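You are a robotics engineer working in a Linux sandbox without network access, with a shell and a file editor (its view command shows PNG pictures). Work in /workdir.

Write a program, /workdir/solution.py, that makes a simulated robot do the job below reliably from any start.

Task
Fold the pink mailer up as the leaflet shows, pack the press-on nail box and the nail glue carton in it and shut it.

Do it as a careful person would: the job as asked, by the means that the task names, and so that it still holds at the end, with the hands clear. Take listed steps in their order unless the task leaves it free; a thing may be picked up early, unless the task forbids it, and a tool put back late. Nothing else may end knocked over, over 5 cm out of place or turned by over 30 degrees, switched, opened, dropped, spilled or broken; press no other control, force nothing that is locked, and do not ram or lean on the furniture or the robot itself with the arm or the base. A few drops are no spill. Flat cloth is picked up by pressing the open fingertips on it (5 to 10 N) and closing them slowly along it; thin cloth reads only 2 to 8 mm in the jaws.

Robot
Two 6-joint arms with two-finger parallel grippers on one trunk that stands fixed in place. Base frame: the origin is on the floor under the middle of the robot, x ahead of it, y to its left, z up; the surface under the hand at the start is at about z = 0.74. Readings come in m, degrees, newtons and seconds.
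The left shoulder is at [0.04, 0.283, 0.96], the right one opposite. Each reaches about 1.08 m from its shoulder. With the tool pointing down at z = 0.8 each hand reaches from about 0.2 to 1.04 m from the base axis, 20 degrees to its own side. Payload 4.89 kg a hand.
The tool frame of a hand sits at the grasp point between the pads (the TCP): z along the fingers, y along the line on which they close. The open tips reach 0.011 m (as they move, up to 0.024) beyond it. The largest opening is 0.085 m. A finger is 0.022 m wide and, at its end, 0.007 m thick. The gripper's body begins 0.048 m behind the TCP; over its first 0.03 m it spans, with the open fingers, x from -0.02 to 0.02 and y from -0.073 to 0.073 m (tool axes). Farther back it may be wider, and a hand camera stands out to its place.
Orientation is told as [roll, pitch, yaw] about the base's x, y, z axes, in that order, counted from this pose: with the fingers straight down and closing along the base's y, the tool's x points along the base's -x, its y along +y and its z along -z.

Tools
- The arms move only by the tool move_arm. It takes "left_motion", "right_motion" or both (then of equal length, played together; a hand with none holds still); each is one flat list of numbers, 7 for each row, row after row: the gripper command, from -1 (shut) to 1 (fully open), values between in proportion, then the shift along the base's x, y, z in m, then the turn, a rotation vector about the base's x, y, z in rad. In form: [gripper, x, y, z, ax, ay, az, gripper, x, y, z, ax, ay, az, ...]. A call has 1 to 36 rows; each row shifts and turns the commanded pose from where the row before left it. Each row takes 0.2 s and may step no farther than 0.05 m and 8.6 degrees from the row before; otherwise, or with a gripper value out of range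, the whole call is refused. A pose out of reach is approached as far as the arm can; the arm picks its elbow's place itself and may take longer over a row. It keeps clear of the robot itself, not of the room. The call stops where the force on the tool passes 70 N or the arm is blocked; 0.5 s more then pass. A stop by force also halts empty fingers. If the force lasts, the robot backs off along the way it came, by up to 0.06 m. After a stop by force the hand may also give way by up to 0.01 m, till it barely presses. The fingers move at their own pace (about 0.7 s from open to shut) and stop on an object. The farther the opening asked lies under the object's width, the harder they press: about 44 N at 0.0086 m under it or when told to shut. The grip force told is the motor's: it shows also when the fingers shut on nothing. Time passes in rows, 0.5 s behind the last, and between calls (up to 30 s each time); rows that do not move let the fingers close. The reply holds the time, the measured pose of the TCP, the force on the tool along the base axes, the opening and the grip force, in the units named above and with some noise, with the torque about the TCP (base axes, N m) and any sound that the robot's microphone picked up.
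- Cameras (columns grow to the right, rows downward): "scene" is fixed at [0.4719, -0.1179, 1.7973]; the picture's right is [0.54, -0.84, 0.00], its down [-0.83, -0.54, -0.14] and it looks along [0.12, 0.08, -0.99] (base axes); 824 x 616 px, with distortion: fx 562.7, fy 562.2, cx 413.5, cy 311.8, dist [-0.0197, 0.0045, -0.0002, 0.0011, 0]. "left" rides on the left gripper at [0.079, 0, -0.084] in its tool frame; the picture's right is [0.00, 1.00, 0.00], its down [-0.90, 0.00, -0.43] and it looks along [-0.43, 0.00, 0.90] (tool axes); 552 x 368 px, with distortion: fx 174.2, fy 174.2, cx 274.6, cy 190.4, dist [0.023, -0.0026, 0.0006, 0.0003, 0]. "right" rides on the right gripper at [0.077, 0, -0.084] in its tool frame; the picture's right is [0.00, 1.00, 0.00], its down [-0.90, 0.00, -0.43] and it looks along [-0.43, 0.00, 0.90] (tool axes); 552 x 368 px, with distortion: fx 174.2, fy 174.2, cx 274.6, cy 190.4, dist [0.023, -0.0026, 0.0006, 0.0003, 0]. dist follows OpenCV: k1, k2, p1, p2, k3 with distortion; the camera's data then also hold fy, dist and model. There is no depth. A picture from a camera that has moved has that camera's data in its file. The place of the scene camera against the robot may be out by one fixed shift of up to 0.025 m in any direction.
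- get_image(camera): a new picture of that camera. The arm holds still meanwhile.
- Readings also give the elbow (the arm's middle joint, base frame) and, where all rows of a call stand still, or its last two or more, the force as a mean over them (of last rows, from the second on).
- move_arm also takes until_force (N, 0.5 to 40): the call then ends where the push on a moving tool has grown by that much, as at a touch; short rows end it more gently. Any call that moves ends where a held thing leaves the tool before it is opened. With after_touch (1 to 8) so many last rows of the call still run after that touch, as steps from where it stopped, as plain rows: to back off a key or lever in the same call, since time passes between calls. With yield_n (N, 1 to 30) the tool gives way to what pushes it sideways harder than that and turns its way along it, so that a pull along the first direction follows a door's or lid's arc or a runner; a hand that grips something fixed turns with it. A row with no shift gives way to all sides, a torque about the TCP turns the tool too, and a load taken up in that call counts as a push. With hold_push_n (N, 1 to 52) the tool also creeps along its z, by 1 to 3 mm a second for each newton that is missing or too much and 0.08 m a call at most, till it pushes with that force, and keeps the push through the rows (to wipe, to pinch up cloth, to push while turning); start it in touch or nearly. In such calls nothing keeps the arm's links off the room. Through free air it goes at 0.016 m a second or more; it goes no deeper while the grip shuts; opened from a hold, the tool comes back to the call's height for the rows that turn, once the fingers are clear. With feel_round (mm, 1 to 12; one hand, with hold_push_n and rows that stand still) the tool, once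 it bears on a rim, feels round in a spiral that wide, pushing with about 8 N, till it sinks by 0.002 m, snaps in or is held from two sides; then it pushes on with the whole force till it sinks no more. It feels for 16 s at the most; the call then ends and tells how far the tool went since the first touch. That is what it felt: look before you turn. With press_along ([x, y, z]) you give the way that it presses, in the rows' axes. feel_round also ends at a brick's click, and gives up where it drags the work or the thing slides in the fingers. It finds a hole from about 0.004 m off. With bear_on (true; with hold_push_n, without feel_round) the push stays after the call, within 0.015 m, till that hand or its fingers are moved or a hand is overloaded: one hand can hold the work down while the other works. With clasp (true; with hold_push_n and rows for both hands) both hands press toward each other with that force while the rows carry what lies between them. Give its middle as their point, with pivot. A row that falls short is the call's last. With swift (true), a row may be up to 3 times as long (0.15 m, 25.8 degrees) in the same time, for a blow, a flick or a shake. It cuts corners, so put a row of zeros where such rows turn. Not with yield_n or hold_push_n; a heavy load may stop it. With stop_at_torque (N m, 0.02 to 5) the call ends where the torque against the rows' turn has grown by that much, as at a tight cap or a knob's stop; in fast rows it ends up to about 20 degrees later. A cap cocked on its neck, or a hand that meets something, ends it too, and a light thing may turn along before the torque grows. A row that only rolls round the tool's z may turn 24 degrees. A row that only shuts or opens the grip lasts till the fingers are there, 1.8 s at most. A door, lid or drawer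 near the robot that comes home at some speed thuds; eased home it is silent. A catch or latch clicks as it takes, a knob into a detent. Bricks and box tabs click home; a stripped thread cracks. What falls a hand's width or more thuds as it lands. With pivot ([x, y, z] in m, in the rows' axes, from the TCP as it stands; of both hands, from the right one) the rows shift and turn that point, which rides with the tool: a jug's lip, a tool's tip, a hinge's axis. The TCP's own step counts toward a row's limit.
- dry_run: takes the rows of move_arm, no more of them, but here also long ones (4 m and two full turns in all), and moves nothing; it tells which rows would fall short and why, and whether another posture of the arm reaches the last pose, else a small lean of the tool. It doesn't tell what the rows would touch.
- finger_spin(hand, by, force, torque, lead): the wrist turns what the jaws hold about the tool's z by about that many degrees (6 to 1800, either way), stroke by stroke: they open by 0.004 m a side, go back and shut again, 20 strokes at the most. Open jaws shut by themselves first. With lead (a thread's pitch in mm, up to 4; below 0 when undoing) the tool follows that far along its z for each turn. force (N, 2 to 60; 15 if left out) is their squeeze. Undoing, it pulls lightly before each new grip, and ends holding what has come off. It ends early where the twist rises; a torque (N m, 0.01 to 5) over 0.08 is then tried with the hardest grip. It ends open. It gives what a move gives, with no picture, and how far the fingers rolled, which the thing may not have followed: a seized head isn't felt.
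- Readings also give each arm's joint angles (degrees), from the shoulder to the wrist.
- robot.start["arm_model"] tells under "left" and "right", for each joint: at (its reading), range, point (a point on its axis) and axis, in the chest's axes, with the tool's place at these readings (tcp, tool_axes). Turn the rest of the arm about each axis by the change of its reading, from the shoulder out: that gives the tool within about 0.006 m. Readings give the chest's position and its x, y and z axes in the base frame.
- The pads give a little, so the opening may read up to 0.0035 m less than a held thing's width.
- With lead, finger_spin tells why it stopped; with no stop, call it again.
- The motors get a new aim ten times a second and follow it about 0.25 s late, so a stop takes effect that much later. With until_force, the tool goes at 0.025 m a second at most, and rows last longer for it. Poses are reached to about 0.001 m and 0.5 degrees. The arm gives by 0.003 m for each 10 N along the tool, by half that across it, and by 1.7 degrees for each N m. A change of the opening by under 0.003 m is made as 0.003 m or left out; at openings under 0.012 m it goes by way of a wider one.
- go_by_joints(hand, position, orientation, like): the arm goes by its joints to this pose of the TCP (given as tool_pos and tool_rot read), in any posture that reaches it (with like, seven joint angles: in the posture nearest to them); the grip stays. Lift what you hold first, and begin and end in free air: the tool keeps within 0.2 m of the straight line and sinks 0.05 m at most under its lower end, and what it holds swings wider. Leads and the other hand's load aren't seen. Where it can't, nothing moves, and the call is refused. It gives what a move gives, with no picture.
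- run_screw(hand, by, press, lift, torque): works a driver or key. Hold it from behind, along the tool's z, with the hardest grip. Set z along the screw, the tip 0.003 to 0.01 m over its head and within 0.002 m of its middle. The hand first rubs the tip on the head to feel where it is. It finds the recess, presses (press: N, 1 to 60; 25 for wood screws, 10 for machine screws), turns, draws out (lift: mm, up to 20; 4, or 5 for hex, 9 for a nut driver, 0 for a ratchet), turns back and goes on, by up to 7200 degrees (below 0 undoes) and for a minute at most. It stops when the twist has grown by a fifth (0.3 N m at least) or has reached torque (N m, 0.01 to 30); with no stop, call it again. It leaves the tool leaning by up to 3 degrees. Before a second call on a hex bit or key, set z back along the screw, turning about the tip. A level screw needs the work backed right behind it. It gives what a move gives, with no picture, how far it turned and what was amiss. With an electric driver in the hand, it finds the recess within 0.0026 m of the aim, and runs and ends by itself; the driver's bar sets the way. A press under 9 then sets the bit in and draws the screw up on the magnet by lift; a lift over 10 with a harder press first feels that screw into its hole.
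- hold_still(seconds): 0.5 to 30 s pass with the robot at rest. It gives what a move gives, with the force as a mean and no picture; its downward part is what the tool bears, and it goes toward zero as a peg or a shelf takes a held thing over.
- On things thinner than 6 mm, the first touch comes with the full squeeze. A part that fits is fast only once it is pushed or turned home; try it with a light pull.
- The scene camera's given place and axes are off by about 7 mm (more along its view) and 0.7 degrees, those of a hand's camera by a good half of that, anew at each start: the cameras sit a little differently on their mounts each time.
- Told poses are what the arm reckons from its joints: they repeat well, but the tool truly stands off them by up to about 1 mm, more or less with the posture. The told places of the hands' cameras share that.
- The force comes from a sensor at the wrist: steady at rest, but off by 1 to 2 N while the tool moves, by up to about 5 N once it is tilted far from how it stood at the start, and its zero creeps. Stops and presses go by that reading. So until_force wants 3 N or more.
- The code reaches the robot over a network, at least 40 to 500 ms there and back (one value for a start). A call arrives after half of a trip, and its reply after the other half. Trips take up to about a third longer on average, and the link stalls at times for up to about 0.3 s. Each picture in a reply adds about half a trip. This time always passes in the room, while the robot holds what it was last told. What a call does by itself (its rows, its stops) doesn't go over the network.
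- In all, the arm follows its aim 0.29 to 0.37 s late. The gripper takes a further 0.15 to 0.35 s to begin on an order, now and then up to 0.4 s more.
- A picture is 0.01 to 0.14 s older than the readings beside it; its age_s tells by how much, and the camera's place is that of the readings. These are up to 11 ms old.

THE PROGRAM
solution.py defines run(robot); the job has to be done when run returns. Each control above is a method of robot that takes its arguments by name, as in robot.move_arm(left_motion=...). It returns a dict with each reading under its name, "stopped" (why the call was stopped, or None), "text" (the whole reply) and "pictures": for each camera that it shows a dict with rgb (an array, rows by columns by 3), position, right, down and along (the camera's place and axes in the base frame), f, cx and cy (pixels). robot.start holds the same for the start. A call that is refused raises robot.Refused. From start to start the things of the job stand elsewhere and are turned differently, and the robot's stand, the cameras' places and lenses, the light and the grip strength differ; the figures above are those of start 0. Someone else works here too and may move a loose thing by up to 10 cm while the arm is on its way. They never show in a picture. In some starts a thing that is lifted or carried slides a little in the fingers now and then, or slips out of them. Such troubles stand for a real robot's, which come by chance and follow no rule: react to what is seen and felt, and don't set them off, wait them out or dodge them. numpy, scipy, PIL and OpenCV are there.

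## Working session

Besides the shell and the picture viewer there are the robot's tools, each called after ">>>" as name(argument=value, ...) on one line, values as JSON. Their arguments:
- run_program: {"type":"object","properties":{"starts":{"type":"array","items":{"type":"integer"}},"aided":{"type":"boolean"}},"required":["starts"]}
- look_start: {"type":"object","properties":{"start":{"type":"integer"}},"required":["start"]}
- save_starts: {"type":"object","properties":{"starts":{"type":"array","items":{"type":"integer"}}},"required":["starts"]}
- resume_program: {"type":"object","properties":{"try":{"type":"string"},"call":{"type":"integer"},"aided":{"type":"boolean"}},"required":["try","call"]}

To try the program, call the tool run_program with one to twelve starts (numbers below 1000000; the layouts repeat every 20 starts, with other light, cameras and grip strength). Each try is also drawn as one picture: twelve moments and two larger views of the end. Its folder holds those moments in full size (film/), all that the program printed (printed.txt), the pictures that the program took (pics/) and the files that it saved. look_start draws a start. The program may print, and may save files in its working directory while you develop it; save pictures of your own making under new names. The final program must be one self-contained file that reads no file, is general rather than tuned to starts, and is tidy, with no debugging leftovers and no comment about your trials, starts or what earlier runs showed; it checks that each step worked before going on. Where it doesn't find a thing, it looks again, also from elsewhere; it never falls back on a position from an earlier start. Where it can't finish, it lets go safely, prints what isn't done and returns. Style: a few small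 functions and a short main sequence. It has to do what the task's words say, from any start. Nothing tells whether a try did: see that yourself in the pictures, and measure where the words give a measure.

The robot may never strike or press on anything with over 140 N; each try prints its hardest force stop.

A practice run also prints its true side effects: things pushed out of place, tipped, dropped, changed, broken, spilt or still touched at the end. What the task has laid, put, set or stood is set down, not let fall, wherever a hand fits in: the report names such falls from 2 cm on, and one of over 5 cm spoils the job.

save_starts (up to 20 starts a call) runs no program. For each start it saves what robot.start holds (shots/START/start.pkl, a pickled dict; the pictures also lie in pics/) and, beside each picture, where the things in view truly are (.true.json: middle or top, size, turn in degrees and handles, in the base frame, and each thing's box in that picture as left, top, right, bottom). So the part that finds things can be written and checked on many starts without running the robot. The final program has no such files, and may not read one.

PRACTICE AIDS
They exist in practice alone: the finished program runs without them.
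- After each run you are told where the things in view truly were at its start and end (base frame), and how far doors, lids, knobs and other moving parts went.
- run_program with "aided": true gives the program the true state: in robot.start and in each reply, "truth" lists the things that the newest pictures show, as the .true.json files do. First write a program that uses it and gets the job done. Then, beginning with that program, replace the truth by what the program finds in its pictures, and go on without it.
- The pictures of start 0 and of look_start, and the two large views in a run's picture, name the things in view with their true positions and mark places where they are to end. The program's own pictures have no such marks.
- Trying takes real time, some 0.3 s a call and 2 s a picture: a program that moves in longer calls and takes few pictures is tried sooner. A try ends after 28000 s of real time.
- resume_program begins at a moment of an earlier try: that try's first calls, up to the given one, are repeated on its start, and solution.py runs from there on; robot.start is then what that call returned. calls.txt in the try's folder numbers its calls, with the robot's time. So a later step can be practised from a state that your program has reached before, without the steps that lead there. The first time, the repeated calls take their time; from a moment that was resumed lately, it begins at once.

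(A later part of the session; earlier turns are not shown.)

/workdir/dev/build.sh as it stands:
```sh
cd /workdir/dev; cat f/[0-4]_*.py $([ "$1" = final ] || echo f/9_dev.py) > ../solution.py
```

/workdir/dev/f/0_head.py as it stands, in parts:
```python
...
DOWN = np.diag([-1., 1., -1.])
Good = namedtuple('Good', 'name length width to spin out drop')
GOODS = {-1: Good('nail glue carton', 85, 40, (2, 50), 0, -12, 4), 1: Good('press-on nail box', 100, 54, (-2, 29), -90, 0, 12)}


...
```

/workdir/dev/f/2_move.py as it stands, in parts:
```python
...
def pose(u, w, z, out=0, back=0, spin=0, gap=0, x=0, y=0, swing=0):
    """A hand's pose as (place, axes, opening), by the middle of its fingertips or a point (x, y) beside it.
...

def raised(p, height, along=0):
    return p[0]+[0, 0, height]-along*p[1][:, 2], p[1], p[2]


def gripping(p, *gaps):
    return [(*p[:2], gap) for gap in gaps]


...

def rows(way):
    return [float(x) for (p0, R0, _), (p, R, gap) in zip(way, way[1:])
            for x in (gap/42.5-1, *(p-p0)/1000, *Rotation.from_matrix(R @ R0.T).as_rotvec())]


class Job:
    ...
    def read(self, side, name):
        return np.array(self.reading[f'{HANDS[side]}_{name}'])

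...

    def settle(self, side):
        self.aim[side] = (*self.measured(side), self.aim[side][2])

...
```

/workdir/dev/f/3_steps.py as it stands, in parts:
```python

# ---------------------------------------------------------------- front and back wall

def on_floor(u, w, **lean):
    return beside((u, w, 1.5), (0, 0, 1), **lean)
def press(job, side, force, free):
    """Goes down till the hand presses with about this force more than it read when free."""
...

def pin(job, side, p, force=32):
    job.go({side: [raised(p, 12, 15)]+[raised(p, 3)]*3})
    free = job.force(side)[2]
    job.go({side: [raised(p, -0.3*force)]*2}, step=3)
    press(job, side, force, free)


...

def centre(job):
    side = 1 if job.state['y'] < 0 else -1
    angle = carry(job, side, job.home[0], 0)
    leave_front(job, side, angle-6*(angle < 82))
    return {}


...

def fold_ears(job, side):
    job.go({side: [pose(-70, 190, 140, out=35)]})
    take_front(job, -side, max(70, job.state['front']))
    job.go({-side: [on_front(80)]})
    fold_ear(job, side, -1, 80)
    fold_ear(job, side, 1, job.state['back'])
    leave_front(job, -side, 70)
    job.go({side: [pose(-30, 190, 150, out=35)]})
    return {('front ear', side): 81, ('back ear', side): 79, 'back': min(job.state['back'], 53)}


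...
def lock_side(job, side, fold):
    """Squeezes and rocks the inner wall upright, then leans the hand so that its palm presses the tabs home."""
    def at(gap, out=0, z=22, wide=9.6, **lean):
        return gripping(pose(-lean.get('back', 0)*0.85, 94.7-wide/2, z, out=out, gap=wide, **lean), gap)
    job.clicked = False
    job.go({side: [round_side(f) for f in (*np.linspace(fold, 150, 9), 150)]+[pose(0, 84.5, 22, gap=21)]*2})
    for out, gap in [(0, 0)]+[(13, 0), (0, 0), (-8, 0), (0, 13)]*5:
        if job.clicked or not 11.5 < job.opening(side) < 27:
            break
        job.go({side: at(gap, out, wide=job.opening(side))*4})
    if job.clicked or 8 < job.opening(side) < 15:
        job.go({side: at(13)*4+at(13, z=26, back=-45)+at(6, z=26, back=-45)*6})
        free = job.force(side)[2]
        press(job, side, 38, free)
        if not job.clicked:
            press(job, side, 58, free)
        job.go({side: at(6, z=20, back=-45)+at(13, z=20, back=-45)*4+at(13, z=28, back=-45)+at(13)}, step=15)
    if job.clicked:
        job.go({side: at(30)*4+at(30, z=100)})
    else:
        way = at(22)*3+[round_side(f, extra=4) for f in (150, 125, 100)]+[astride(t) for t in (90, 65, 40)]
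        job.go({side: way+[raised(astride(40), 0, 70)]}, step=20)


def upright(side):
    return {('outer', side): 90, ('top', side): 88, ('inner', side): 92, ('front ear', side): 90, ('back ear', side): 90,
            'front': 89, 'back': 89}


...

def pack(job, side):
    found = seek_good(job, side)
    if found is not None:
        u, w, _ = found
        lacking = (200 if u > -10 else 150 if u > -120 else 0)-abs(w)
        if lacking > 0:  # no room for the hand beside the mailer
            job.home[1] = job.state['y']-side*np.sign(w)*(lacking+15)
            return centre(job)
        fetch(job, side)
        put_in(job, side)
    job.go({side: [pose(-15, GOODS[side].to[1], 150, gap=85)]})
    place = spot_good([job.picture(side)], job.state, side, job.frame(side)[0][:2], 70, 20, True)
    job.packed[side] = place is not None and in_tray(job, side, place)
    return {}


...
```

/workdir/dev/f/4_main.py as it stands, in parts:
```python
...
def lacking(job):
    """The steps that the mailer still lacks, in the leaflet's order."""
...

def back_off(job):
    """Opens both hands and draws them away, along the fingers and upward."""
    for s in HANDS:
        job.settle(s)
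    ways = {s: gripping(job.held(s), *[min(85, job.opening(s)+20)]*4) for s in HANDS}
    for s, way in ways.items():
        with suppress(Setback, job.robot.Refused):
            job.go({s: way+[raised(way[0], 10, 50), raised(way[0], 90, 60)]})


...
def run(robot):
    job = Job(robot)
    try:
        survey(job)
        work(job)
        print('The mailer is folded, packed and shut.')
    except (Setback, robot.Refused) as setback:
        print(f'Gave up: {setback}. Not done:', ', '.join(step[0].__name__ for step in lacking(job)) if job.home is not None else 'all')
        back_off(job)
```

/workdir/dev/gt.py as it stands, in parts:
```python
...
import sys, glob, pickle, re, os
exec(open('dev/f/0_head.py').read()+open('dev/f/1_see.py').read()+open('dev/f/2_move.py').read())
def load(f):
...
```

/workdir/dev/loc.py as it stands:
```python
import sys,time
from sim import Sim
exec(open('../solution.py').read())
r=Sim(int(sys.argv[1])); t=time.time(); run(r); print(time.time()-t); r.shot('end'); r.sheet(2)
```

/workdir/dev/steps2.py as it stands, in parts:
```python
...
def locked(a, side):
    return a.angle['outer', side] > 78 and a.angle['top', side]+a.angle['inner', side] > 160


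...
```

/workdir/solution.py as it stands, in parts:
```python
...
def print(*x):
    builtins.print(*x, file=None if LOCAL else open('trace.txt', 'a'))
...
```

```bash
cd /workdir; python3 - <<'E'
def edit(path, pairs):
    s=open(path).read()
    for a,b in pairs:
        assert s.count(a)==1,a
        s=s.replace(a,b)
    open(path,'w').write(s)
def doc(head, text, indent='    '): return head+'\n', f'{head}\n{indent}"""{text}"""\n'
edit('dev/f/3_steps.py', [
("""        press(job, side, 38, free)
        if not job.clicked:
            press(job, side, 58, free)
""","""        for force in (38, 48, 56):
            press(job, side, force, free)
            if job.clicked:
                break
"""),
doc("def pin(job, side, p, force=32):", "Holds the mailer down with the fingertips in this pose."),
doc("def centre(job):", "Slides the mailer square to the place where it is worked on."),
doc("def fold_ears(job, side):", "Folds both ears of this side while the other hand holds the front wall."),
doc("def upright(side):", "The creases' angles once this side wall is locked."),
doc("def pack(job, side):", "Puts this side's good into the tray and looks whether it lies there."),
("""    \"\"\"The nearer hand holds a side wall down (the other one's wrist would come too low) while the lid is brought home.\"\"\"""",
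 """    \"\"\"Folds the tuck flap and closes the lid. The nearer hand holds the tray, as its wrist then stays well off the table.\"\"\""""),
("# ---------------------------------------------------------------- front and back wall\n",
 "# ---------------------------------------------------------------- front and back wall\n# Each step returns the angles that it should have left the creases at; the look after it starts from these.\n"),
])
edit('dev/f/2_move.py', [
doc("def raised(p, height, along=0):", "The pose p, lifted and drawn back along the fingers."),
doc("def gripping(p, *gaps):", "The pose p, once with each of these openings."),
doc("def rows(way):", "A way of poses as move_arm's rows."),
doc("    def settle(self, side):", "Goes on from where the hand truly is.", '        '),
])
edit('dev/f/0_head.py', [
("Good = namedtuple(", "# Each hand's good: its size, and its place in the tray with the hand's spin, lean and height for setting it down.\nGood = namedtuple("),
("GOODS = {-1: Good('nail glue carton', 85, 40, (2, 50), 0, -12, 4), 1:", "GOODS = {-1: Good('nail glue carton', 85, 40, (2, 50), 0, -12, 4),\n         1:"),
])
edit('dev/f/4_main.py', [
("""        print(f'Gave up: {setback}. Not done:', ', '.join(step[0].__name__ for step in lacking(job)) if job.home is not None else 'all')
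        back_off(job)
""","""        back_off(job)
        undone = ['all'] if job.home is None else [step[0].__name__ for step in lacking(job)]
        print(f'Gave up: {setback}. Not done:', ', '.join(undone))
"""),
])
E
sh dev/build.sh; cd dev; python3 loc.py 4 2>&1 | grep -v '\[sim' | cut -c1-120 | tail -4; cd ..; sh dev/build.sh final; python3 -m pyflakes solution.py 2>/dev/null; python3 -c "
import ast;s=open('solution.py').read();t=ast.parse(s);print(len(s.splitlines()),max(map(len,s.splitlines())))
import re
for n in ast.walk(t):
    if isinstance(n,ast.FunctionDef) and len(re.findall(r'\b'+n.name+r'\b',s))<2: print('unused',n.name)"; grep -nE 'open\(|pickle|truth|DEV|trace|start [0-9]|run 0' solution.py; grep -n '#' solution.py | grep -v -- '-----'; cp solution.py dev/final_039.py
```

```text
shut c208 p45 t425 499,-58,-5 q0.98 [-0.6 +0.3 -0.3] L82 tuck87/95 rT89 rI92
press_lid c213 p47 t434 501,-59,-6 q0.99 [-0.6 +0.0 -0.2] L86/92 tuck86
The mailer is folded, packed and shut.
125.73204159736633
1018 139
unused run
20:# Each hand's good: its size, and its place in the tray with the hand's spin, lean and height for setting it down.
87:# How far a fit may expect the mailer's place, and each camera's shift and turn on its mount, to be off.
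217:    doubt, expected = 25, {**state, **hoped}  # an unexpected shape has to explain this many pixels more
374:            if stop:  # card that slides off a pushing finger stops the call too: go on from that row
439:# Each step returns the angles that it should have left the creases at; the look after it starts from these.
662:    if job.force(-side)[2] > 9:  # the wall has slid in the jaws: grip it anew
870:        if lacking > 0:  # no room for the hand beside the mailer
```

```bash
cd /workdir; sed -i 's/        lacking = (200 if/        too_near = (200 if/; s/        if lacking > 0:  # no room/        if too_near > 0:  # no room/; s/(lacking+15)/(too_near+15)/' dev/f/3_steps.py; sh dev/build.sh final; grep -n 'too_near\|lacking' solution.py; python3 -c "import solution"; rm -rf __pycache__; cp solution.py dev/final_039.py; md5sum solution.py
```

```text
869:        too_near = (200 if u > -10 else 150 if u > -120 else 0)-abs(w)
870:        if too_near > 0:  # no room for the hand beside the mailer
871:            job.home[1] = job.state['y']-side*np.sign(w)*(too_near+15)
966:def lacking(job):
995:    while steps := [step for step in lacking(job) if tries[step] < easing.get(step[0], np.inf)]:
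1017:        undone = ['all'] if job.home is None else [step[0].__name__ for step in lacking(job)]
d2f867e6d49fd068817a6d2ec6c879a9  solution.py
```

>>> run_program(starts=[122,125,127,130,133,135,137,138,128,129,134,136], aided=false)

```text
start 122: the program ran to its end; ended at 545 s after 224 calls; force stops 0; side effects: none; picture: runs/039_start122/film.png
truly, at the start (base frame, m): pink mailer middle [0.451, -0.05, 0.741], turned -92.0 degrees; press-on nail box middle [0.53, 0.334, 0.748], turned 118.0 degrees; pink mailer inside top [0.455, -0.05, 0.743], turned -92.0 degrees; nail glue carton middle [0.519, -0.338, 0.748], turned 156.0 degrees; pink mailer left inner wall middle [0.458, 0.138, 0.741], turned to 0.0 degrees (shut 90.0, open 0.0); pink mailer left wall top middle [0.457, 0.106, 0.741], turned to 0.0 degrees (shut 90.0, open 0.0); pink mailer left back ear middle [0.537, 0.061, 0.741], turned to 0.0 degrees (shut 90.0, open 0.0); pink mailer left outer wall middle [0.455, 0.073, 0.741], turned to -0.0 degrees (shut 90.0, open 0.0); pink mailer left lid wing middle [0.621, 0.048, 0.741], turned to 0.0 degrees (shut 90.0, open 0.0); pink mailer left front ear middle [0.373, 0.066, 0.741], turned to -0.0 degrees (shut 90.0, open 0.0); pink mailer right back ear middle [0.53, -0.166, 0.741], turned to 0.0 degrees (shut 90.0, open 0.0); pink mailer right wall top middle [0.446, -0.206, 0.741], turned to 0.0 degrees (shut 90.0, open 0.0); pink mailer right inner wall middle [0.445, -0.238, 0.741], turned to 0.0 degrees (shut 90.0, open 0.0); pink mailer right outer wall middle [0.447, -0.173, 0.741], turned to -0.0 degrees (shut 90.0, open 0.0); pink mailer right lid wing middle [0.614, -0.159, 0.741], turned to 0.0 degrees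 (shut 90.0, open 0.0); pink mailer back wall middle [0.535, -0.053, 0.741], turned to -0.0 degrees (shut 90.0, open 0.0)
truly, at the end (base frame, m): pink mailer middle [0.502, 0.002, 0.741], turned -94.0 degrees; pink mailer left wall top middle [0.509, 0.092, 0.8], turned to 92.3 degrees (shut 90.0, open 0.0); pink mailer right wall top middle [0.496, -0.088, 0.8], turned to 92.6 degrees (shut 90.0, open 0.0); pink mailer left lid wing middle [0.509, 0.083, 0.777], turned to 91.5 degrees (shut 90.0, open 0.0); pink mailer right lid wing middle [0.497, -0.079, 0.777], turned to 91.5 degrees (shut 90.0, open 0.0); pink mailer left outer wall middle [0.509, 0.095, 0.771], turned to 89.5 degrees (shut 90.0, open 0.0); pink mailer left inner wall middle [0.508, 0.088, 0.771], turned to 87.0 degrees (shut 90.0, open 0.0); pink mailer right outer wall middle [0.495, -0.091, 0.771], turned to 89.5 degrees (shut 90.0, open 0.0); pink mailer right inner wall middle [0.496, -0.084, 0.771], turned to 86.7 degrees (shut 90.0, open 0.0); pink mailer lid middle [0.503, 0.002, 0.798], turned to 91.4 degrees (shut 90.0, open 0.0); pink mailer front wall middle [0.448, 0.006, 0.771], turned to 89.3 degrees (shut 90.0, open 0.0); pink mailer tuck flap middle [0.451, 0.006, 0.77], turned to 88.2 degrees (shut 90.0, open 0.0); pink mailer back wall middle [0.555, -0.002, 0.771], turned to 91.1 degrees (shut 90.0, open 0.0); leaflet middle [0.868, -0.035, 0.873], turned -97.0 degrees
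truly, parts that move: pink mailer left inner wall turns from 90 (shut) to 0 (open) degrees: 0 at the start, 0 to 105.4 on the way, 87 at the end; pink mailer left wall top turns from 90 (shut) to 0 (open) degrees: 0 at the start, 0 to 99.1 on the way, 92.3 at the end; pink mailer left back ear turns from 90 (shut) to 0 (open) degrees: 0 at the start, 0 to 90 on the way, 89.5 at the end; pink mailer left outer wall turns from 90 (shut) to 0 (open) degrees: -0 at the start, -0 to 90.4 on the way, 89.5 at the end; pink mailer left lid wing turns from 90 (shut) to 0 (open) degrees: 0 at the start, 0 to 172 on the way, 91.5 at the end; pink mailer left front ear turns from 90 (shut) to 0 (open) degrees: -0 at the start, -0 to 90 on the way, 89.5 at the end; pink mailer right back ear turns from 90 (shut) to 0 (open) degrees: 0 at the start, 0 to 90 on the way, 89.5 at the end; pink mailer right wall top turns from 90 (shut) to 0 (open) degrees: 0 at the start, 0 to 98.2 on the way, 92.6 at the end
The mailer is folded, packed and shut.

start 125: the program ran to its end; ended at 584 s after 254 calls; force stops 0; side effects: none; picture: runs/039_start125/film.png
truly, at the start (base frame, m): pink mailer middle [0.499, 0.055, 0.741], turned -76.0 degrees; press-on nail box middle [0.545, 0.36, 0.748], turned 150.0 degrees; pink mailer inside top [0.503, 0.056, 0.743], turned -76.0 degrees; nail glue carton middle [0.579, -0.315, 0.748], turned -132.0 degrees; pink mailer right inner wall middle [0.544, -0.128, 0.741], turned to 0.0 degrees (shut 90.0, open 0.0); pink mailer right wall top middle [0.537, -0.097, 0.741], turned to 0.0 degrees (shut 90.0, open 0.0); pink mailer right outer wall middle [0.529, -0.065, 0.741], turned to -0.0 degrees (shut 90.0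, open 0.0); pink mailer right back ear middle [0.606, -0.036, 0.741], turned to 0.0 degrees (shut 90.0, open 0.0); pink mailer right front ear middle [0.447, -0.075, 0.741], turned to -0.0 degrees (shut 90.0, open 0.0); pink mailer left lid wing middle [0.636, 0.195, 0.741], turned to 0.0 degrees (shut 90.0, open 0.0); pink mailer right lid wing middle [0.685, -0.006, 0.741], turned to 0.0 degrees (shut 90.0, open 0.0); pink mailer back wall middle [0.58, 0.075, 0.741], turned to -0.0 degrees (shut 90.0, open 0.0); pink mailer front wall middle [0.418, 0.035, 0.741], turned to 0.0 degrees (shut 90.0, open 0.0); pink mailer tuck flap middle [0.736, 0.113, 0.741], turned to -0.0 degrees (shut 90.0, open 0.0); pink mailer left back ear middle [0.552, 0.185, 0.741], turned to 0.0 degrees (shut 90.0, open 0.0); pink mailer lid middle [0.66, 0.094, 0.741], turned to -0.0 degrees (shut 90.0, open 0.0)
truly, at the end (base frame, m): pink mailer right wall top middle [0.503, -0.063, 0.801], turned to 83.7 degrees (shut 90.0, open 0.0); pink mailer left wall top middle [0.516, 0.117, 0.801], turned to 85.7 degrees (shut 90.0, open 0.0); pink mailer right lid wing middle [0.504, -0.055, 0.777], turned to 90.5 degrees (shut 90.0, open 0.0); pink mailer right inner wall middle [0.503, -0.059, 0.772], turned to 95.5 degrees (shut 90.0, open 0.0); pink mailer right outer wall middle [0.503, -0.066, 0.771], turned to 89.6 degrees (shut 90.0, open 0.0); pink mailer left lid wing middle [0.516, 0.108, 0.777], turned to 90.8 degrees (shut 90.0, open 0.0); pink mailer left inner wall middle [0.516, 0.113, 0.772], turned to 93.6 degrees (shut 90.0, open 0.0); pink mailer left outer wall middle [0.516, 0.12, 0.771], turned to 89.5 degrees (shut 90.0, open 0.0); pink mailer lid middle [0.51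, 0.027, 0.798], turned to 91.3 degrees (shut 90.0, open 0.0); pink mailer front wall middle [0.455, 0.031, 0.771], turned to 89.2 degrees (shut 90.0, open 0.0); pink mailer tuck flap middle [0.458, 0.031, 0.77], turned to 88.3 degrees (shut 90.0, open 0.0); pink mailer back wall middle [0.563, 0.023, 0.771], turned to 91.2 degrees (shut 90.0, open 0.0)
truly, parts that move: pink mailer right inner wall turns from 90 (shut) to 0 (open) degrees: 0 at the start, 0 to 109.3 on the way, 95.5 at the end; pink mailer right wall top turns from 90 (shut) to 0 (open) degrees: 0 at the start, 0 to 99.1 on the way, 83.7 at the end; pink mailer right outer wall turns from 90 (shut) to 0 (open) degrees: -0 at the start, -0 to 90.3 on the way, 89.6 at the end; pink mailer right back ear turns from 90 (shut) to 0 (open) degrees: 0 at the start, 0 to 89.8 on the way, 89.5 at the end; pink mailer right front ear turns from 90 (shut) to 0 (open) degrees: -0 at the start, -0 to 89.8 on the way, 89.5 at the end; pink mailer left lid wing turns from 90 (shut) to 0 (open) degrees: 0 at the start, 0 to 172 on the way, 90.8 at the end; pink mailer right lid wing turns from 90 (shut) to 0 (open) degrees: 0 at the start, -3.4 to 172 on the way, 90.5 at the end; pink mailer back wall turns from 90 (shut) to 0 (open) degrees: -0 at the start, -0 to 124.6 on the way, 91.2 at the end
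The mailer is folded, packed and shut.

start 127: the program ran to its end; ended at 554 s after 222 calls; force stops 0; side effects: none; picture: runs/039_start127/film.png
truly, at the start (base frame, m): pink mailer middle [0.391, -0.058, 0.741], turned -114.0 degrees; press-on nail box middle [0.469, 0.3, 0.748], turned -103.0 degrees; pink mailer inside top [0.395, -0.06, 0.743], turned -114.0 degrees; nail glue carton middle [0.46, -0.342, 0.748], turned 82.0 degrees; pink mailer left inner wall middle [0.467, 0.114, 0.741], turned to 0.0 degrees (shut 90.0, open 0.0); pink mailer left wall top middle [0.454, 0.085, 0.741], turned to 0.0 degrees (shut 90.0, open 0.0); pink mailer left back ear middle [0.513, 0.013, 0.741], turned to 0.0 degrees (shut 90.0, open 0.0); pink mailer left outer wall middle [0.441, 0.055, 0.741], turned to -0.0 degrees (shut 90.0, open 0.0); pink mailer left lid wing middle [0.585, -0.03, 0.741], turned to 0.0 degrees (shut 90.0, open 0.0); pink mailer left front ear middle [0.362, 0.079, 0.741], turned to -0.0 degrees (shut 90.0, open 0.0); pink mailer right lid wing middle [0.502, -0.22, 0.741], turned to 0.0 degrees (shut 90.0, open 0.0); pink mailer tuck flap middle [0.614, -0.156, 0.741], turned to -0.0 degrees (shut 90.0, open 0.0); pink mailer back wall middle [0.468, -0.092, 0.741], turned to -0.0 degrees (shut 90.0, open 0.0); pink mailer lid middle [0.543, -0.125, 0.741], turned to -0.0 degrees (shut 90.0, open 0.0); leaflet middle [0.824, -0.068, 0.873], turned -76.0 degrees; pink mailer front wall middle [0.315, -0.024, 0.741], turned to 0.0 degrees (shut 90.0, open 0.0)
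truly, at the end (base frame, m): pink mailer left wall top middle [0.47, 0.081, 0.801], turned to 85.0 degrees (shut 90.0, open 0.0); pink mailer right wall top middle [0.478, -0.099, 0.801], turned to 85.8 degrees (shut 90.0, open 0.0); pink mailer left lid wing middle [0.471, 0.072, 0.777], turned to 91.5 degrees (shut 90.0, open 0.0); pink mailer right lid wing middle [0.478, -0.09, 0.777], turned to 91.8 degrees (shut 90.0, open 0.0); pink mailer left inner wall middle [0.47, 0.077, 0.772], turned to 94.3 degrees (shut 90.0, open 0.0); pink mailer left outer wall middle [0.469, 0.084, 0.771], turned to 89.5 degrees (shut 90.0, open 0.0); pink mailer right inner wall middle [0.477, -0.095, 0.772], turned to 93.5 degrees (shut 90.0, open 0.0); pink mailer right outer wall middle [0.478, -0.102, 0.771], turned to 89.5 degrees (shut 90.0, open 0.0); pink mailer lid middle [0.474, -0.009, 0.798], turned to 91.3 degrees (shut 90.0, open 0.0); pink mailer front wall middle [0.419, -0.011, 0.771], turned to 89.2 degrees (shut 90.0, open 0.0); pink mailer tuck flap middle [0.422, -0.011, 0.77], turned to 88.2 degrees (shut 90.0, open 0.0); pink mailer back wall middle [0.527, -0.007, 0.771], turned to 91.2 degrees (shut 90.0, open 0.0); leaflet middle [0.824, -0.068, 0.873], turned -76.0 degrees
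truly, parts that move: pink mailer left inner wall turns from 90 (shut) to 0 (open) degrees: 0 at the start, 0 to 109.1 on the way, 94.3 at the end; pink mailer left wall top turns from 90 (shut) to 0 (open) degrees: 0 at the start, 0 to 99.1 on the way, 85 at the end; pink mailer left back ear turns from 90 (shut) to 0 (open) degrees: 0 at the start, 0 to 89.8 on the way, 89.5 at the end; pink mailer left outer wall turns from 90 (shut) to 0 (open) degrees: -0 at the start, -0 to 90.3 on the way, 89.5 at the end; pink mailer left lid wing turns from 90 (shut) to 0 (open) degrees: 0 at the start, -2.5 to 172 on the way, 91.5 at the end; pink mailer left front ear turns from 90 (shut) to 0 (open) degrees: -0 at the start, -0 to 89.8 on the way, 89.5 at the end; pink mailer right lid wing turns from 90 (shut) to 0 (open) degrees: 0 at the start, 0 to 172 on the way, 91.8 at the end; pink mailer tuck flap turns from 90 (shut) to 0 (open) degrees: -0 at the start, -1.8 to 109.2 on the way, 88.2 at the end
The mailer is folded, packed and shut.

start 130: the program ran to its end; ended at 574 s after 230 calls; force stops 0; side effects: none; picture: runs/039_start130/film.png
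truly, at the start (base frame, m): pink mailer middle [0.534, -0.061, 0.741], turned -112.0 degrees; press-on nail box middle [0.635, 0.272, 0.748], turned 26.0 degrees; pink mailer inside top [0.538, -0.062, 0.743], turned -112.0 degrees; nail glue carton middle [0.57, -0.373, 0.748], turned 16.0 degrees; pink mailer left inner wall middle [0.605, 0.113, 0.741], turned to 0.0 degrees (shut 90.0, open 0.0); pink mailer left wall top middle [0.593, 0.083, 0.741], turned to 0.0 degrees (shut 90.0, open 0.0); pink mailer left outer wall middle [0.58, 0.053, 0.741], turned to -0.0 degrees (shut 90.0, open 0.0); pink mailer left front ear middle [0.501, 0.075, 0.741], turned to -0.0 degrees (shut 90.0, open 0.0); pink mailer left back ear middle [0.653, 0.013, 0.741], turned to 0.0 degrees (shut 90.0, open 0.0); pink mailer right lid wing middle [0.648, -0.22, 0.741], turned to 0.0 degrees (shut 90.0, open 0.0); pink mailer left lid wing middle [0.727, -0.028, 0.741], turned to 0.0 degrees (shut 90.0, open 0.0); pink mailer right back ear middle [0.567, -0.197, 0.741], turned to 0.0 degrees (shut 90.0, open 0.0); pink mailer right inner wall middle [0.463, -0.235, 0.741], turned to 0.0 degrees (shut 90.0, open 0.0); pink mailer front wall middle [0.457, -0.029, 0.741], turned to 0.0 degrees (shut 90.0, open 0.0); pink mailer back wall middle [0.611, -0.093, 0.741], turned to -0.0 degrees (shut 90.0, open 0.0); pink mailer right wall top middle [0.475, -0.205, 0.741], turned to 0.0 degrees (shut 90.0, open 0.0)
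truly, at the end (base frame, m): pink mailer left wall top middle [0.515, 0.048, 0.801], turned to 88.4 degrees (shut 90.0, open 0.0); pink mailer right wall top middle [0.504, -0.133, 0.8], turned to 91.9 degrees (shut 90.0, open 0.0); pink mailer left lid wing middle [0.515, 0.039, 0.777], turned to 91.9 degrees (shut 90.0, open 0.0); pink mailer right lid wing middle [0.505, -0.124, 0.777], turned to 91.5 degrees (shut 90.0, open 0.0); pink mailer left outer wall middle [0.515, 0.051, 0.771], turned to 89.5 degrees (shut 90.0, open 0.0); pink mailer left inner wall middle [0.514, 0.044, 0.772], turned to 90.9 degrees (shut 90.0, open 0.0); pink mailer right outer wall middle [0.503, -0.136, 0.771], turned to 89.5 degrees (shut 90.0, open 0.0); pink mailer right inner wall middle [0.504, -0.129, 0.771], turned to 87.5 degrees (shut 90.0, open 0.0); pink mailer lid middle [0.509, -0.043, 0.798], turned to 91.3 degrees (shut 90.0, open 0.0); pink mailer front wall middle [0.455, -0.039, 0.771], turned to 89.2 degrees (shut 90.0, open 0.0); pink mailer tuck flap middle [0.458, -0.039, 0.77], turned to 88.3 degrees (shut 90.0, open 0.0); pink mailer back wall middle [0.562, -0.046, 0.771], turned to 91.2 degrees (shut 90.0, open 0.0)
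truly, parts that move: pink mailer left inner wall turns from 90 (shut) to 0 (open) degrees: 0 at the start, 0 to 108.8 on the way, 90.9 at the end; pink mailer left wall top turns from 90 (shut) to 0 (open) degrees: 0 at the start, 0 to 98.9 on the way, 88.4 at the end; pink mailer left outer wall turns from 90 (shut) to 0 (open) degrees: -0 at the start, -0 to 90.4 on the way, 89.5 at the end; pink mailer left front ear turns from 90 (shut) to 0 (open) degrees: -0 at the start, -0 to 90 on the way, 89.5 at the end; pink mailer left back ear turns from 90 (shut) to 0 (open) degrees: 0 at the start, 0 to 90 on the way, 89.5 at the end; pink mailer right lid wing turns from 90 (shut) to 0 (open) degrees: 0 at the start, 0 to 172 on the way, 91.5 at the end; pink mailer left lid wing turns from 90 (shut) to 0 (open) degrees: 0 at the start, -2 to 172 on the way, 91.9 at the end; pink mailer right back ear turns from 90 (shut) to 0 (open) degrees: 0 at the start, 0 to 90 on the way, 89.5 at the end
The mailer is folded, packed and shut.

start 133: the program ran to its end; ended at 532 s after 221 calls; force stops 0; side effects: none; picture: runs/039_start133/film.png
truly, at the start (base frame, m): pink mailer middle [0.558, -0.01, 0.741], turned -73.0 degrees; press-on nail box middle [0.574, 0.34, 0.748], turned -151.0 degrees; pink mailer inside top [0.562, -0.009, 0.743], turned -73.0 degrees; nail glue carton middle [0.637, -0.345, 0.748], turned 73.0 degrees; pink mailer left lid wing middle [0.687, 0.138, 0.741], turned to 0.0 degrees (shut 90.0, open 0.0); pink mailer left back ear middle [0.604, 0.123, 0.741], turned to 0.0 degrees (shut 90.0, open 0.0); pink mailer left inner wall middle [0.503, 0.17, 0.741], turned to 0.0 degrees (shut 90.0, open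 0.0); pink mailer right inner wall middle [0.614, -0.19, 0.741], turned to 0.0 degrees (shut 90.0, open 0.0); pink mailer left wall top middle [0.513, 0.139, 0.741], turned to 0.0 degrees (shut 90.0, open 0.0); pink mailer right wall top middle [0.604, -0.159, 0.741], turned to 0.0 degrees (shut 90.0, open 0.0); pink mailer left outer wall middle [0.522, 0.108, 0.741], turned to -0.0 degrees (shut 90.0, open 0.0); pink mailer right outer wall middle [0.595, -0.128, 0.741], turned to -0.0 degrees (shut 90.0, open 0.0); pink mailer right front ear middle [0.513, -0.143, 0.741], turned to -0.0 degrees (shut 90.0, open 0.0); pink mailer lid middle [0.717, 0.039, 0.741], turned to -0.0 degrees (shut 90.0, open 0.0); pink mailer right back ear middle [0.67, -0.094, 0.741], turned to 0.0 degrees (shut 90.0, open 0.0); pink mailer back wall middle [0.638, 0.015, 0.741], turned to -0.0 degrees (shut 90.0, open 0.0)
truly, at the end (base frame, m): pink mailer right wall top middle [0.504, -0.088, 0.801], turned to 89.8 degrees (shut 90.0, open 0.0); pink mailer left wall top middle [0.51, 0.093, 0.8], turned to 91.3 degrees (shut 90.0, open 0.0); pink mailer right lid wing middle [0.506, -0.079, 0.777], turned to 91.6 degrees (shut 90.0, open 0.0); pink mailer left lid wing middle [0.51, 0.084, 0.777], turned to 91.6 degrees (shut 90.0, open 0.0); pink mailer right outer wall middle [0.504, -0.091, 0.771], turned to 89.5 degrees (shut 90.0, open 0.0); pink mailer left outer wall middle [0.51, 0.096, 0.771], turned to 89.5 degrees (shut 90.0, open 0.0); pink mailer right inner wall middle [0.504, -0.084, 0.772], turned to 89.5 degrees (shut 90.0, open 0.0); pink mailer left inner wall middle [0.51, 0.089, 0.771], turned to 88.0 degrees (shut 90.0, open 0.0); pink mailer lid middle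 [0.508, 0.002, 0.798], turned to 91.5 degrees (shut 90.0, open 0.0); pink mailer front wall middle [0.453, 0.004, 0.771], turned to 89.4 degrees (shut 90.0, open 0.0); pink mailer tuck flap middle [0.456, 0.004, 0.77], turned to 88.0 degrees (shut 90.0, open 0.0); pink mailer back wall middle [0.56, 0.001, 0.771], turned to 91.0 degrees (shut 90.0, open 0.0)
truly, parts that move: pink mailer left lid wing turns from 90 (shut) to 0 (open) degrees: 0 at the start, 0 to 172 on the way, 91.6 at the end; pink mailer left back ear turns from 90 (shut) to 0 (open) degrees: 0 at the start, 0 to 90 on the way, 89.5 at the end; pink mailer left inner wall turns from 90 (shut) to 0 (open) degrees: 0 at the start, 0 to 114.8 on the way, 88 at the end; pink mailer right inner wall turns from 90 (shut) to 0 (open) degrees: 0 at the start, 0 to 114.5 on the way, 89.5 at the end; pink mailer left wall top turns from 90 (shut) to 0 (open) degrees: 0 at the start, 0 to 93.9 on the way, 91.3 at the end; pink mailer right wall top turns from 90 (shut) to 0 (open) degrees: 0 at the start, 0 to 99.3 on the way, 89.8 at the end; pink mailer left outer wall turns from 90 (shut) to 0 (open) degrees: -0 at the start, -0 to 90.4 on the way, 89.5 at the end; pink mailer right outer wall turns from 90 (shut) to 0 (open) degrees: -0 at the start, -0 to 90.6 on the way, 89.5 at the end
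The mailer is folded, packed and shut.

start 135: the program ran to its end; ended at 600 s after 252 calls; force stops 0; side effects: none; picture: runs/039_start135/film.png
truly, at the start (base frame, m): pink mailer middle [0.538, -0.01, 0.741], turned -81.0 degrees; press-on nail box middle [0.645, 0.308, 0.748], turned 52.0 degrees; pink mailer inside top [0.542, -0.009, 0.743], turned -81.0 degrees; nail glue carton middle [0.54, -0.301, 0.748], turned -116.0 degrees; pink mailer left lid wing middle [0.685, 0.119, 0.741], turned to 0.0 degrees (shut 90.0, open 0.0); pink mailer left back ear middle [0.601, 0.116, 0.741], turned to 0.0 degrees (shut 90.0, open 0.0); pink mailer left inner wall middle [0.508, 0.176, 0.741], turned to 0.0 degrees (shut 90.0, open 0.0); pink mailer left wall top middle [0.513, 0.144, 0.741], turned to 0.0 degrees (shut 90.0, open 0.0); pink mailer left outer wall middle [0.518, 0.112, 0.741], turned to -0.0 degrees (shut 90.0, open 0.0); pink mailer right inner wall middle [0.568, -0.195, 0.741], turned to 0.0 degrees (shut 90.0, open 0.0); pink mailer right wall top middle [0.563, -0.163, 0.741], turned to 0.0 degrees (shut 90.0, open 0.0); pink mailer lid middle [0.701, 0.017, 0.741], turned to -0.0 degrees (shut 90.0, open 0.0); pink mailer tuck flap middle [0.778, 0.03, 0.741], turned to -0.0 degrees (shut 90.0, open 0.0); pink mailer back wall middle [0.621, 0.004, 0.741], turned to -0.0 degrees (shut 90.0, open 0.0); pink mailer right back ear middle [0.637, -0.108, 0.741], turned to 0.0 degrees (shut 90.0, open 0.0); pink mailer right outer wall middle [0.558, -0.131, 0.741], turned to -0.0 degrees (shut 90.0, open 0.0)
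truly, at the end (base frame, m): pink mailer left wall top middle [0.484, 0.097, 0.8], turned to 92.8 degrees (shut 90.0, open 0.0); pink mailer right wall top middle [0.484, -0.083, 0.8], turned to 92.4 degrees (shut 90.0, open 0.0); pink mailer left lid wing middle [0.485, 0.088, 0.777], turned to 91.9 degrees (shut 90.0, open 0.0); pink mailer right lid wing middle [0.484, -0.075, 0.777], turned to 91.3 degrees (shut 90.0, open 0.0); pink mailer left outer wall middle [0.484, 0.1, 0.771], turned to 89.5 degrees (shut 90.0, open 0.0); pink mailer left inner wall middle [0.484, 0.093, 0.771], turned to 86.5 degrees (shut 90.0, open 0.0); pink mailer right outer wall middle [0.484, -0.087, 0.771], turned to 89.5 degrees (shut 90.0, open 0.0); pink mailer right inner wall middle [0.484, -0.08, 0.771], turned to 86.9 degrees (shut 90.0, open 0.0); pink mailer lid middle [0.484, 0.007, 0.798], turned to 91.3 degrees (shut 90.0, open 0.0); pink mailer front wall middle [0.429, 0.007, 0.771], turned to 89.2 degrees (shut 90.0, open 0.0); pink mailer tuck flap middle [0.432, 0.007, 0.77], turned to 88.3 degrees (shut 90.0, open 0.0); pink mailer back wall middle [0.537, 0.007, 0.771], turned to 91.2 degrees (shut 90.0, open 0.0)
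truly, parts that move: pink mailer left lid wing turns from 90 (shut) to 0 (open) degrees: 0 at the start, 0 to 172 on the way, 91.9 at the end; pink mailer left back ear turns from 90 (shut) to 0 (open) degrees: 0 at the start, 0 to 90 on the way, 89.5 at the end; pink mailer left inner wall turns from 90 (shut) to 0 (open) degrees: 0 at the start, 0 to 114 on the way, 86.5 at the end; pink mailer left wall top turns from 90 (shut) to 0 (open) degrees: 0 at the start, 0 to 94.1 on the way, 92.8 at the end; pink mailer left outer wall turns from 90 (shut) to 0 (open) degrees: -0 at the start, -0 to 90.4 on the way, 89.5 at the end; pink mailer right inner wall turns from 90 (shut) to 0 (open) degrees: 0 at the start, 0 to 104.7 on the way, 86.9 at the end; pink mailer right wall top turns from 90 (shut) to 0 (open) degrees: 0 at the start, 0 to 99.1 on the way, 92.4 at the end; pink mailer lid turns from 90 (shut) to 0 (open) degrees: -0 at the start, -38.3 to 91.3 on the way, 91.3 at the end
The mailer is folded, packed and shut.

start 137: the program ran to its end; ended at 593 s after 225 calls; force stops 0; side effects: none; picture: runs/039_start137/film.png
truly, at the start (base frame, m): pink mailer middle [0.61, 0.027, 0.741], turned -111.0 degrees; press-on nail box middle [0.643, 0.385, 0.748], turned -108.0 degrees; pink mailer inside top [0.614, 0.025, 0.743], turned -111.0 degrees; nail glue carton middle [0.669, -0.264, 0.748], turned 91.0 degrees; pink mailer right lid wing middle [0.728, -0.129, 0.741], turned to 0.0 degrees (shut 90.0, open 0.0); pink mailer right back ear middle [0.646, -0.109, 0.741], turned to 0.0 degrees (shut 90.0, open 0.0); pink mailer right inner wall middle [0.543, -0.149, 0.741], turned to 0.0 degrees (shut 90.0,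 open 0.0); pink mailer right wall top middle [0.554, -0.119, 0.741], turned to 0.0 degrees (shut 90.0, open 0.0); pink mailer left inner wall middle [0.677, 0.202, 0.741], turned to 0.0 degrees (shut 90.0, open 0.0); pink mailer right outer wall middle [0.566, -0.088, 0.741], turned to -0.0 degrees (shut 90.0, open 0.0); pink mailer left wall top middle [0.665, 0.172, 0.741], turned to 0.0 degrees (shut 90.0, open 0.0); pink mailer tuck flap middle [0.838, -0.06, 0.741], turned to -0.0 degrees (shut 90.0, open 0.0); pink mailer lid middle [0.764, -0.032, 0.741], turned to -0.0 degrees (shut 90.0, open 0.0); pink mailer left front ear middle [0.574, 0.162, 0.741], turned to -0.0 degrees (shut 90.0, open 0.0); pink mailer left outer wall middle [0.654, 0.142, 0.741], turned to -0.0 degrees (shut 90.0, open 0.0); pink mailer back wall middle [0.688, -0.003, 0.741], turned to -0.0 degrees (shut 90.0, open 0.0)
truly, at the end (base frame, m): pink mailer right wall top middle [0.556, -0.027, 0.8], turned to 92.5 degrees (shut 90.0, open 0.0); pink mailer left wall top middle [0.567, 0.153, 0.8], turned to 90.9 degrees (shut 90.0, open 0.0); pink mailer right lid wing middle [0.558, -0.019, 0.777], turned to 91.9 degrees (shut 90.0, open 0.0); pink mailer left lid wing middle [0.568, 0.143, 0.777], turned to 92.5 degrees (shut 90.0, open 0.0); pink mailer right outer wall middle [0.556, -0.031, 0.771], turned to 89.5 degrees (shut 90.0, open 0.0); pink mailer right inner wall middle [0.557, -0.024, 0.771], turned to 86.8 degrees (shut 90.0, open 0.0); pink mailer left outer wall middle [0.567, 0.156, 0.771], turned to 89.5 degrees (shut 90.0, open 0.0); pink mailer left inner wall middle [0.567, 0.149, 0.771], turned to 88.4 degrees (shut 90.0, open 0.0); pink mailer lid middle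 [0.562, 0.063, 0.798], turned to 91.3 degrees (shut 90.0, open 0.0); pink mailer front wall middle [0.508, 0.066, 0.771], turned to 89.2 degrees (shut 90.0, open 0.0); pink mailer tuck flap middle [0.511, 0.066, 0.77], turned to 88.2 degrees (shut 90.0, open 0.0); pink mailer back wall middle [0.615, 0.059, 0.771], turned to 91.2 degrees (shut 90.0, open 0.0)
truly, parts that move: pink mailer right lid wing turns from 90 (shut) to 0 (open) degrees: 0 at the start, -3.5 to 172 on the way, 91.9 at the end; pink mailer right back ear turns from 90 (shut) to 0 (open) degrees: 0 at the start, 0 to 89.9 on the way, 89.5 at the end; pink mailer right inner wall turns from 90 (shut) to 0 (open) degrees: 0 at the start, 0 to 109.8 on the way, 86.8 at the end; pink mailer right wall top turns from 90 (shut) to 0 (open) degrees: 0 at the start, 0 to 99.3 on the way, 92.5 at the end; pink mailer left inner wall turns from 90 (shut) to 0 (open) degrees: 0 at the start, 0 to 117.2 on the way, 88.4 at the end; pink mailer right outer wall turns from 90 (shut) to 0 (open) degrees: -0 at the start, -0 to 90.4 on the way, 89.5 at the end; pink mailer left wall top turns from 90 (shut) to 0 (open) degrees: 0 at the start, 0 to 91 on the way, 90.9 at the end; pink mailer tuck flap turns from 90 (shut) to 0 (open) degrees: -0 at the start, -2.3 to 111.9 on the way, 88.2 at the end
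The mailer is folded, packed and shut.

start 138: the program ran to its end; ended at 497 s after 221 calls; force stops 0; side effects: none; picture: runs/039_start138/film.png
truly, at the start (base frame, m): pink mailer middle [0.454, -0.038, 0.741], turned -58.0 degrees; press-on nail box middle [0.519, 0.281, 0.748], turned 77.0 degrees; pink mailer inside top [0.458, -0.036, 0.743], turned -58.0 degrees; nail glue carton middle [0.509, -0.414, 0.748], turned -106.0 degrees; leaflet middle [0.846, -0.196, 0.873], turned -99.0 degrees; pink mailer tuck flap middle [0.66, 0.092, 0.741], turned to -0.0 degrees (shut 90.0, open 0.0); pink mailer left lid wing middle [0.539, 0.138, 0.741], turned to 0.0 degrees (shut 90.0, open 0.0); pink mailer lid middle [0.594, 0.05, 0.741], turned to -0.0 degrees (shut 90.0, open 0.0); pink mailer right inner wall middle [0.555, -0.197, 0.741], turned to 0.0 degrees (shut 90.0, open 0.0); pink mailer right wall top middle [0.537, -0.17, 0.741], turned to 0.0 degrees (shut 90.0, open 0.0); pink mailer left back ear middle [0.463, 0.102, 0.741], turned to 0.0 degrees (shut 90.0, open 0.0); pink mailer right outer wall middle [0.52, -0.142, 0.741], turned to -0.0 degrees (shut 90.0, open 0.0); pink mailer right lid wing middle [0.65, -0.037, 0.741], turned to 0.0 degrees (shut 90.0, open 0.0); pink mailer back wall middle [0.525, 0.006, 0.741], turned to -0.0 degrees (shut 90.0, open 0.0); pink mailer right back ear middle [0.584, -0.091, 0.741], turned to 0.0 degrees (shut 90.0, open 0.0); pink mailer right front ear middle [0.445, -0.178, 0.741], turned to -0.0 degrees (shut 90.0, open 0.0)
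truly, at the end (base frame, m): pink mailer left wall top middle [0.513, 0.036, 0.8], turned to 91.4 degrees (shut 90.0, open 0.0); pink mailer right wall top middle [0.518, -0.144, 0.8], turned to 92.1 degrees (shut 90.0, open 0.0); pink mailer left lid wing middle [0.514, 0.027, 0.777], turned to 90.9 degrees (shut 90.0, open 0.0); pink mailer right lid wing middle [0.518, -0.136, 0.777], turned to 90.6 degrees (shut 90.0, open 0.0); pink mailer left outer wall middle [0.513, 0.039, 0.771], turned to 89.5 degrees (shut 90.0, open 0.0); pink mailer left inner wall middle [0.513, 0.032, 0.771], turned to 88.0 degrees (shut 90.0, open 0.0); pink mailer right outer wall middle [0.518, -0.148, 0.771], turned to 89.5 degrees (shut 90.0, open 0.0); pink mailer right inner wall middle [0.518, -0.141, 0.771], turned to 87.2 degrees (shut 90.0, open 0.0); pink mailer lid middle [0.516, -0.054, 0.798], turned to 91.3 degrees (shut 90.0, open 0.0); pink mailer front wall middle [0.461, -0.056, 0.771], turned to 89.2 degrees (shut 90.0, open 0.0); pink mailer back wall middle [0.569, -0.053, 0.771], turned to 91.2 degrees (shut 90.0, open 0.0); leaflet middle [0.846, -0.196, 0.873], turned -99.0 degrees
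truly, parts that move: pink mailer tuck flap turns from 90 (shut) to 0 (open) degrees: -0 at the start, -0.9 to 116.4 on the way, 88.2 at the end; pink mailer left lid wing turns from 90 (shut) to 0 (open) degrees: 0 at the start, -2.5 to 172 on the way, 90.9 at the end; pink mailer lid turns from 90 (shut) to 0 (open) degrees: -0 at the start, -34.5 to 91.3 on the way, 91.3 at the end; pink mailer right inner wall turns from 90 (shut) to 0 (open) degrees: 0 at the start, 0 to 118.8 on the way, 87.2 at the end; pink mailer right wall top turns from 90 (shut) to 0 (open) degrees: 0 at the start, 0 to 93 on the way, 92.1 at the end; pink mailer left back ear turns from 90 (shut) to 0 (open) degrees: 0 at the start, 0 to 92.2 on the way, 89.5 at the end; pink mailer right outer wall turns from 90 (shut) to 0 (open) degrees: -0 at the start, -0 to 90.4 on the way, 89.5 at the end; pink mailer right lid wing turns from 90 (shut) to 0 (open) degrees: 0 at the start, 0 to 172 on the way, 90.6 at the end
The mailer is folded, packed and shut.

start 128: the program ran to its end; ended at 700 s after 286 calls; force stops 0; side effects: none; picture: runs/039_start128/film.png
truly, at the start (base frame, m): pink mailer middle [0.513, 0.084, 0.741], turned -103.0 degrees; press-on nail box middle [0.588, 0.399, 0.748], turned -31.0 degrees; pink mailer inside top [0.517, 0.083, 0.743], turned -103.0 degrees; nail glue carton middle [0.536, -0.312, 0.748], turned 171.0 degrees; pink mailer left inner wall middle [0.556, 0.267, 0.741], turned to 0.0 degrees (shut 90.0, open 0.0); pink mailer left wall top middle [0.549, 0.236, 0.741], turned to 0.0 degrees (shut 90.0, open 0.0); pink mailer right inner wall middle [0.47, -0.099, 0.741], turned to 0.0 degrees (shut 90.0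, open 0.0); pink mailer right wall top middle [0.477, -0.068, 0.741], turned to 0.0 degrees (shut 90.0, open 0.0); pink mailer left outer wall middle [0.541, 0.204, 0.741], turned to -0.0 degrees (shut 90.0, open 0.0); pink mailer right back ear middle [0.567, -0.045, 0.741], turned to 0.0 degrees (shut 90.0, open 0.0); pink mailer left back ear middle [0.619, 0.176, 0.741], turned to 0.0 degrees (shut 90.0, open 0.0); pink mailer right outer wall middle [0.485, -0.036, 0.741], turned to -0.0 degrees (shut 90.0, open 0.0); pink mailer left front ear middle [0.459, 0.213, 0.741], turned to -0.0 degrees (shut 90.0, open 0.0); pink mailer right lid wing middle [0.651, -0.055, 0.741], turned to 0.0 degrees (shut 90.0, open 0.0); pink mailer left lid wing middle [0.698, 0.147, 0.741], turned to 0.0 degrees (shut 90.0, open 0.0); pink mailer right front ear middle [0.407, -0.008, 0.741], turned to -0.0 degrees (shut 90.0, open 0.0)
truly, at the end (base frame, m): pink mailer right wall top middle [0.507, -0.038, 0.801], turned to 83.9 degrees (shut 90.0, open 0.0); pink mailer left wall top middle [0.524, 0.142, 0.8], turned to 92.6 degrees (shut 90.0, open 0.0); pink mailer right lid wing middle [0.509, -0.029, 0.777], turned to 91.4 degrees (shut 90.0, open 0.0); pink mailer left lid wing middle [0.524, 0.133, 0.777], turned to 91.1 degrees (shut 90.0, open 0.0); pink mailer right inner wall middle [0.507, -0.034, 0.772], turned to 95.4 degrees (shut 90.0, open 0.0); pink mailer right outer wall middle [0.507, -0.041, 0.771], turned to 89.6 degrees (shut 90.0, open 0.0); pink mailer left outer wall middle [0.524, 0.145, 0.771], turned to 89.5 degrees (shut 90.0, open 0.0); pink mailer left inner wall middle [0.523, 0.138, 0.771], turned to 86.7 degrees (shut 90.0, open 0.0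); pink mailer lid middle [0.516, 0.052, 0.798], turned to 91.3 degrees (shut 90.0, open 0.0); pink mailer front wall middle [0.461, 0.057, 0.771], turned to 89.2 degrees (shut 90.0, open 0.0); pink mailer tuck flap middle [0.464, 0.057, 0.77], turned to 88.3 degrees (shut 90.0, open 0.0); pink mailer back wall middle [0.569, 0.047, 0.771], turned to 91.2 degrees (shut 90.0, open 0.0)
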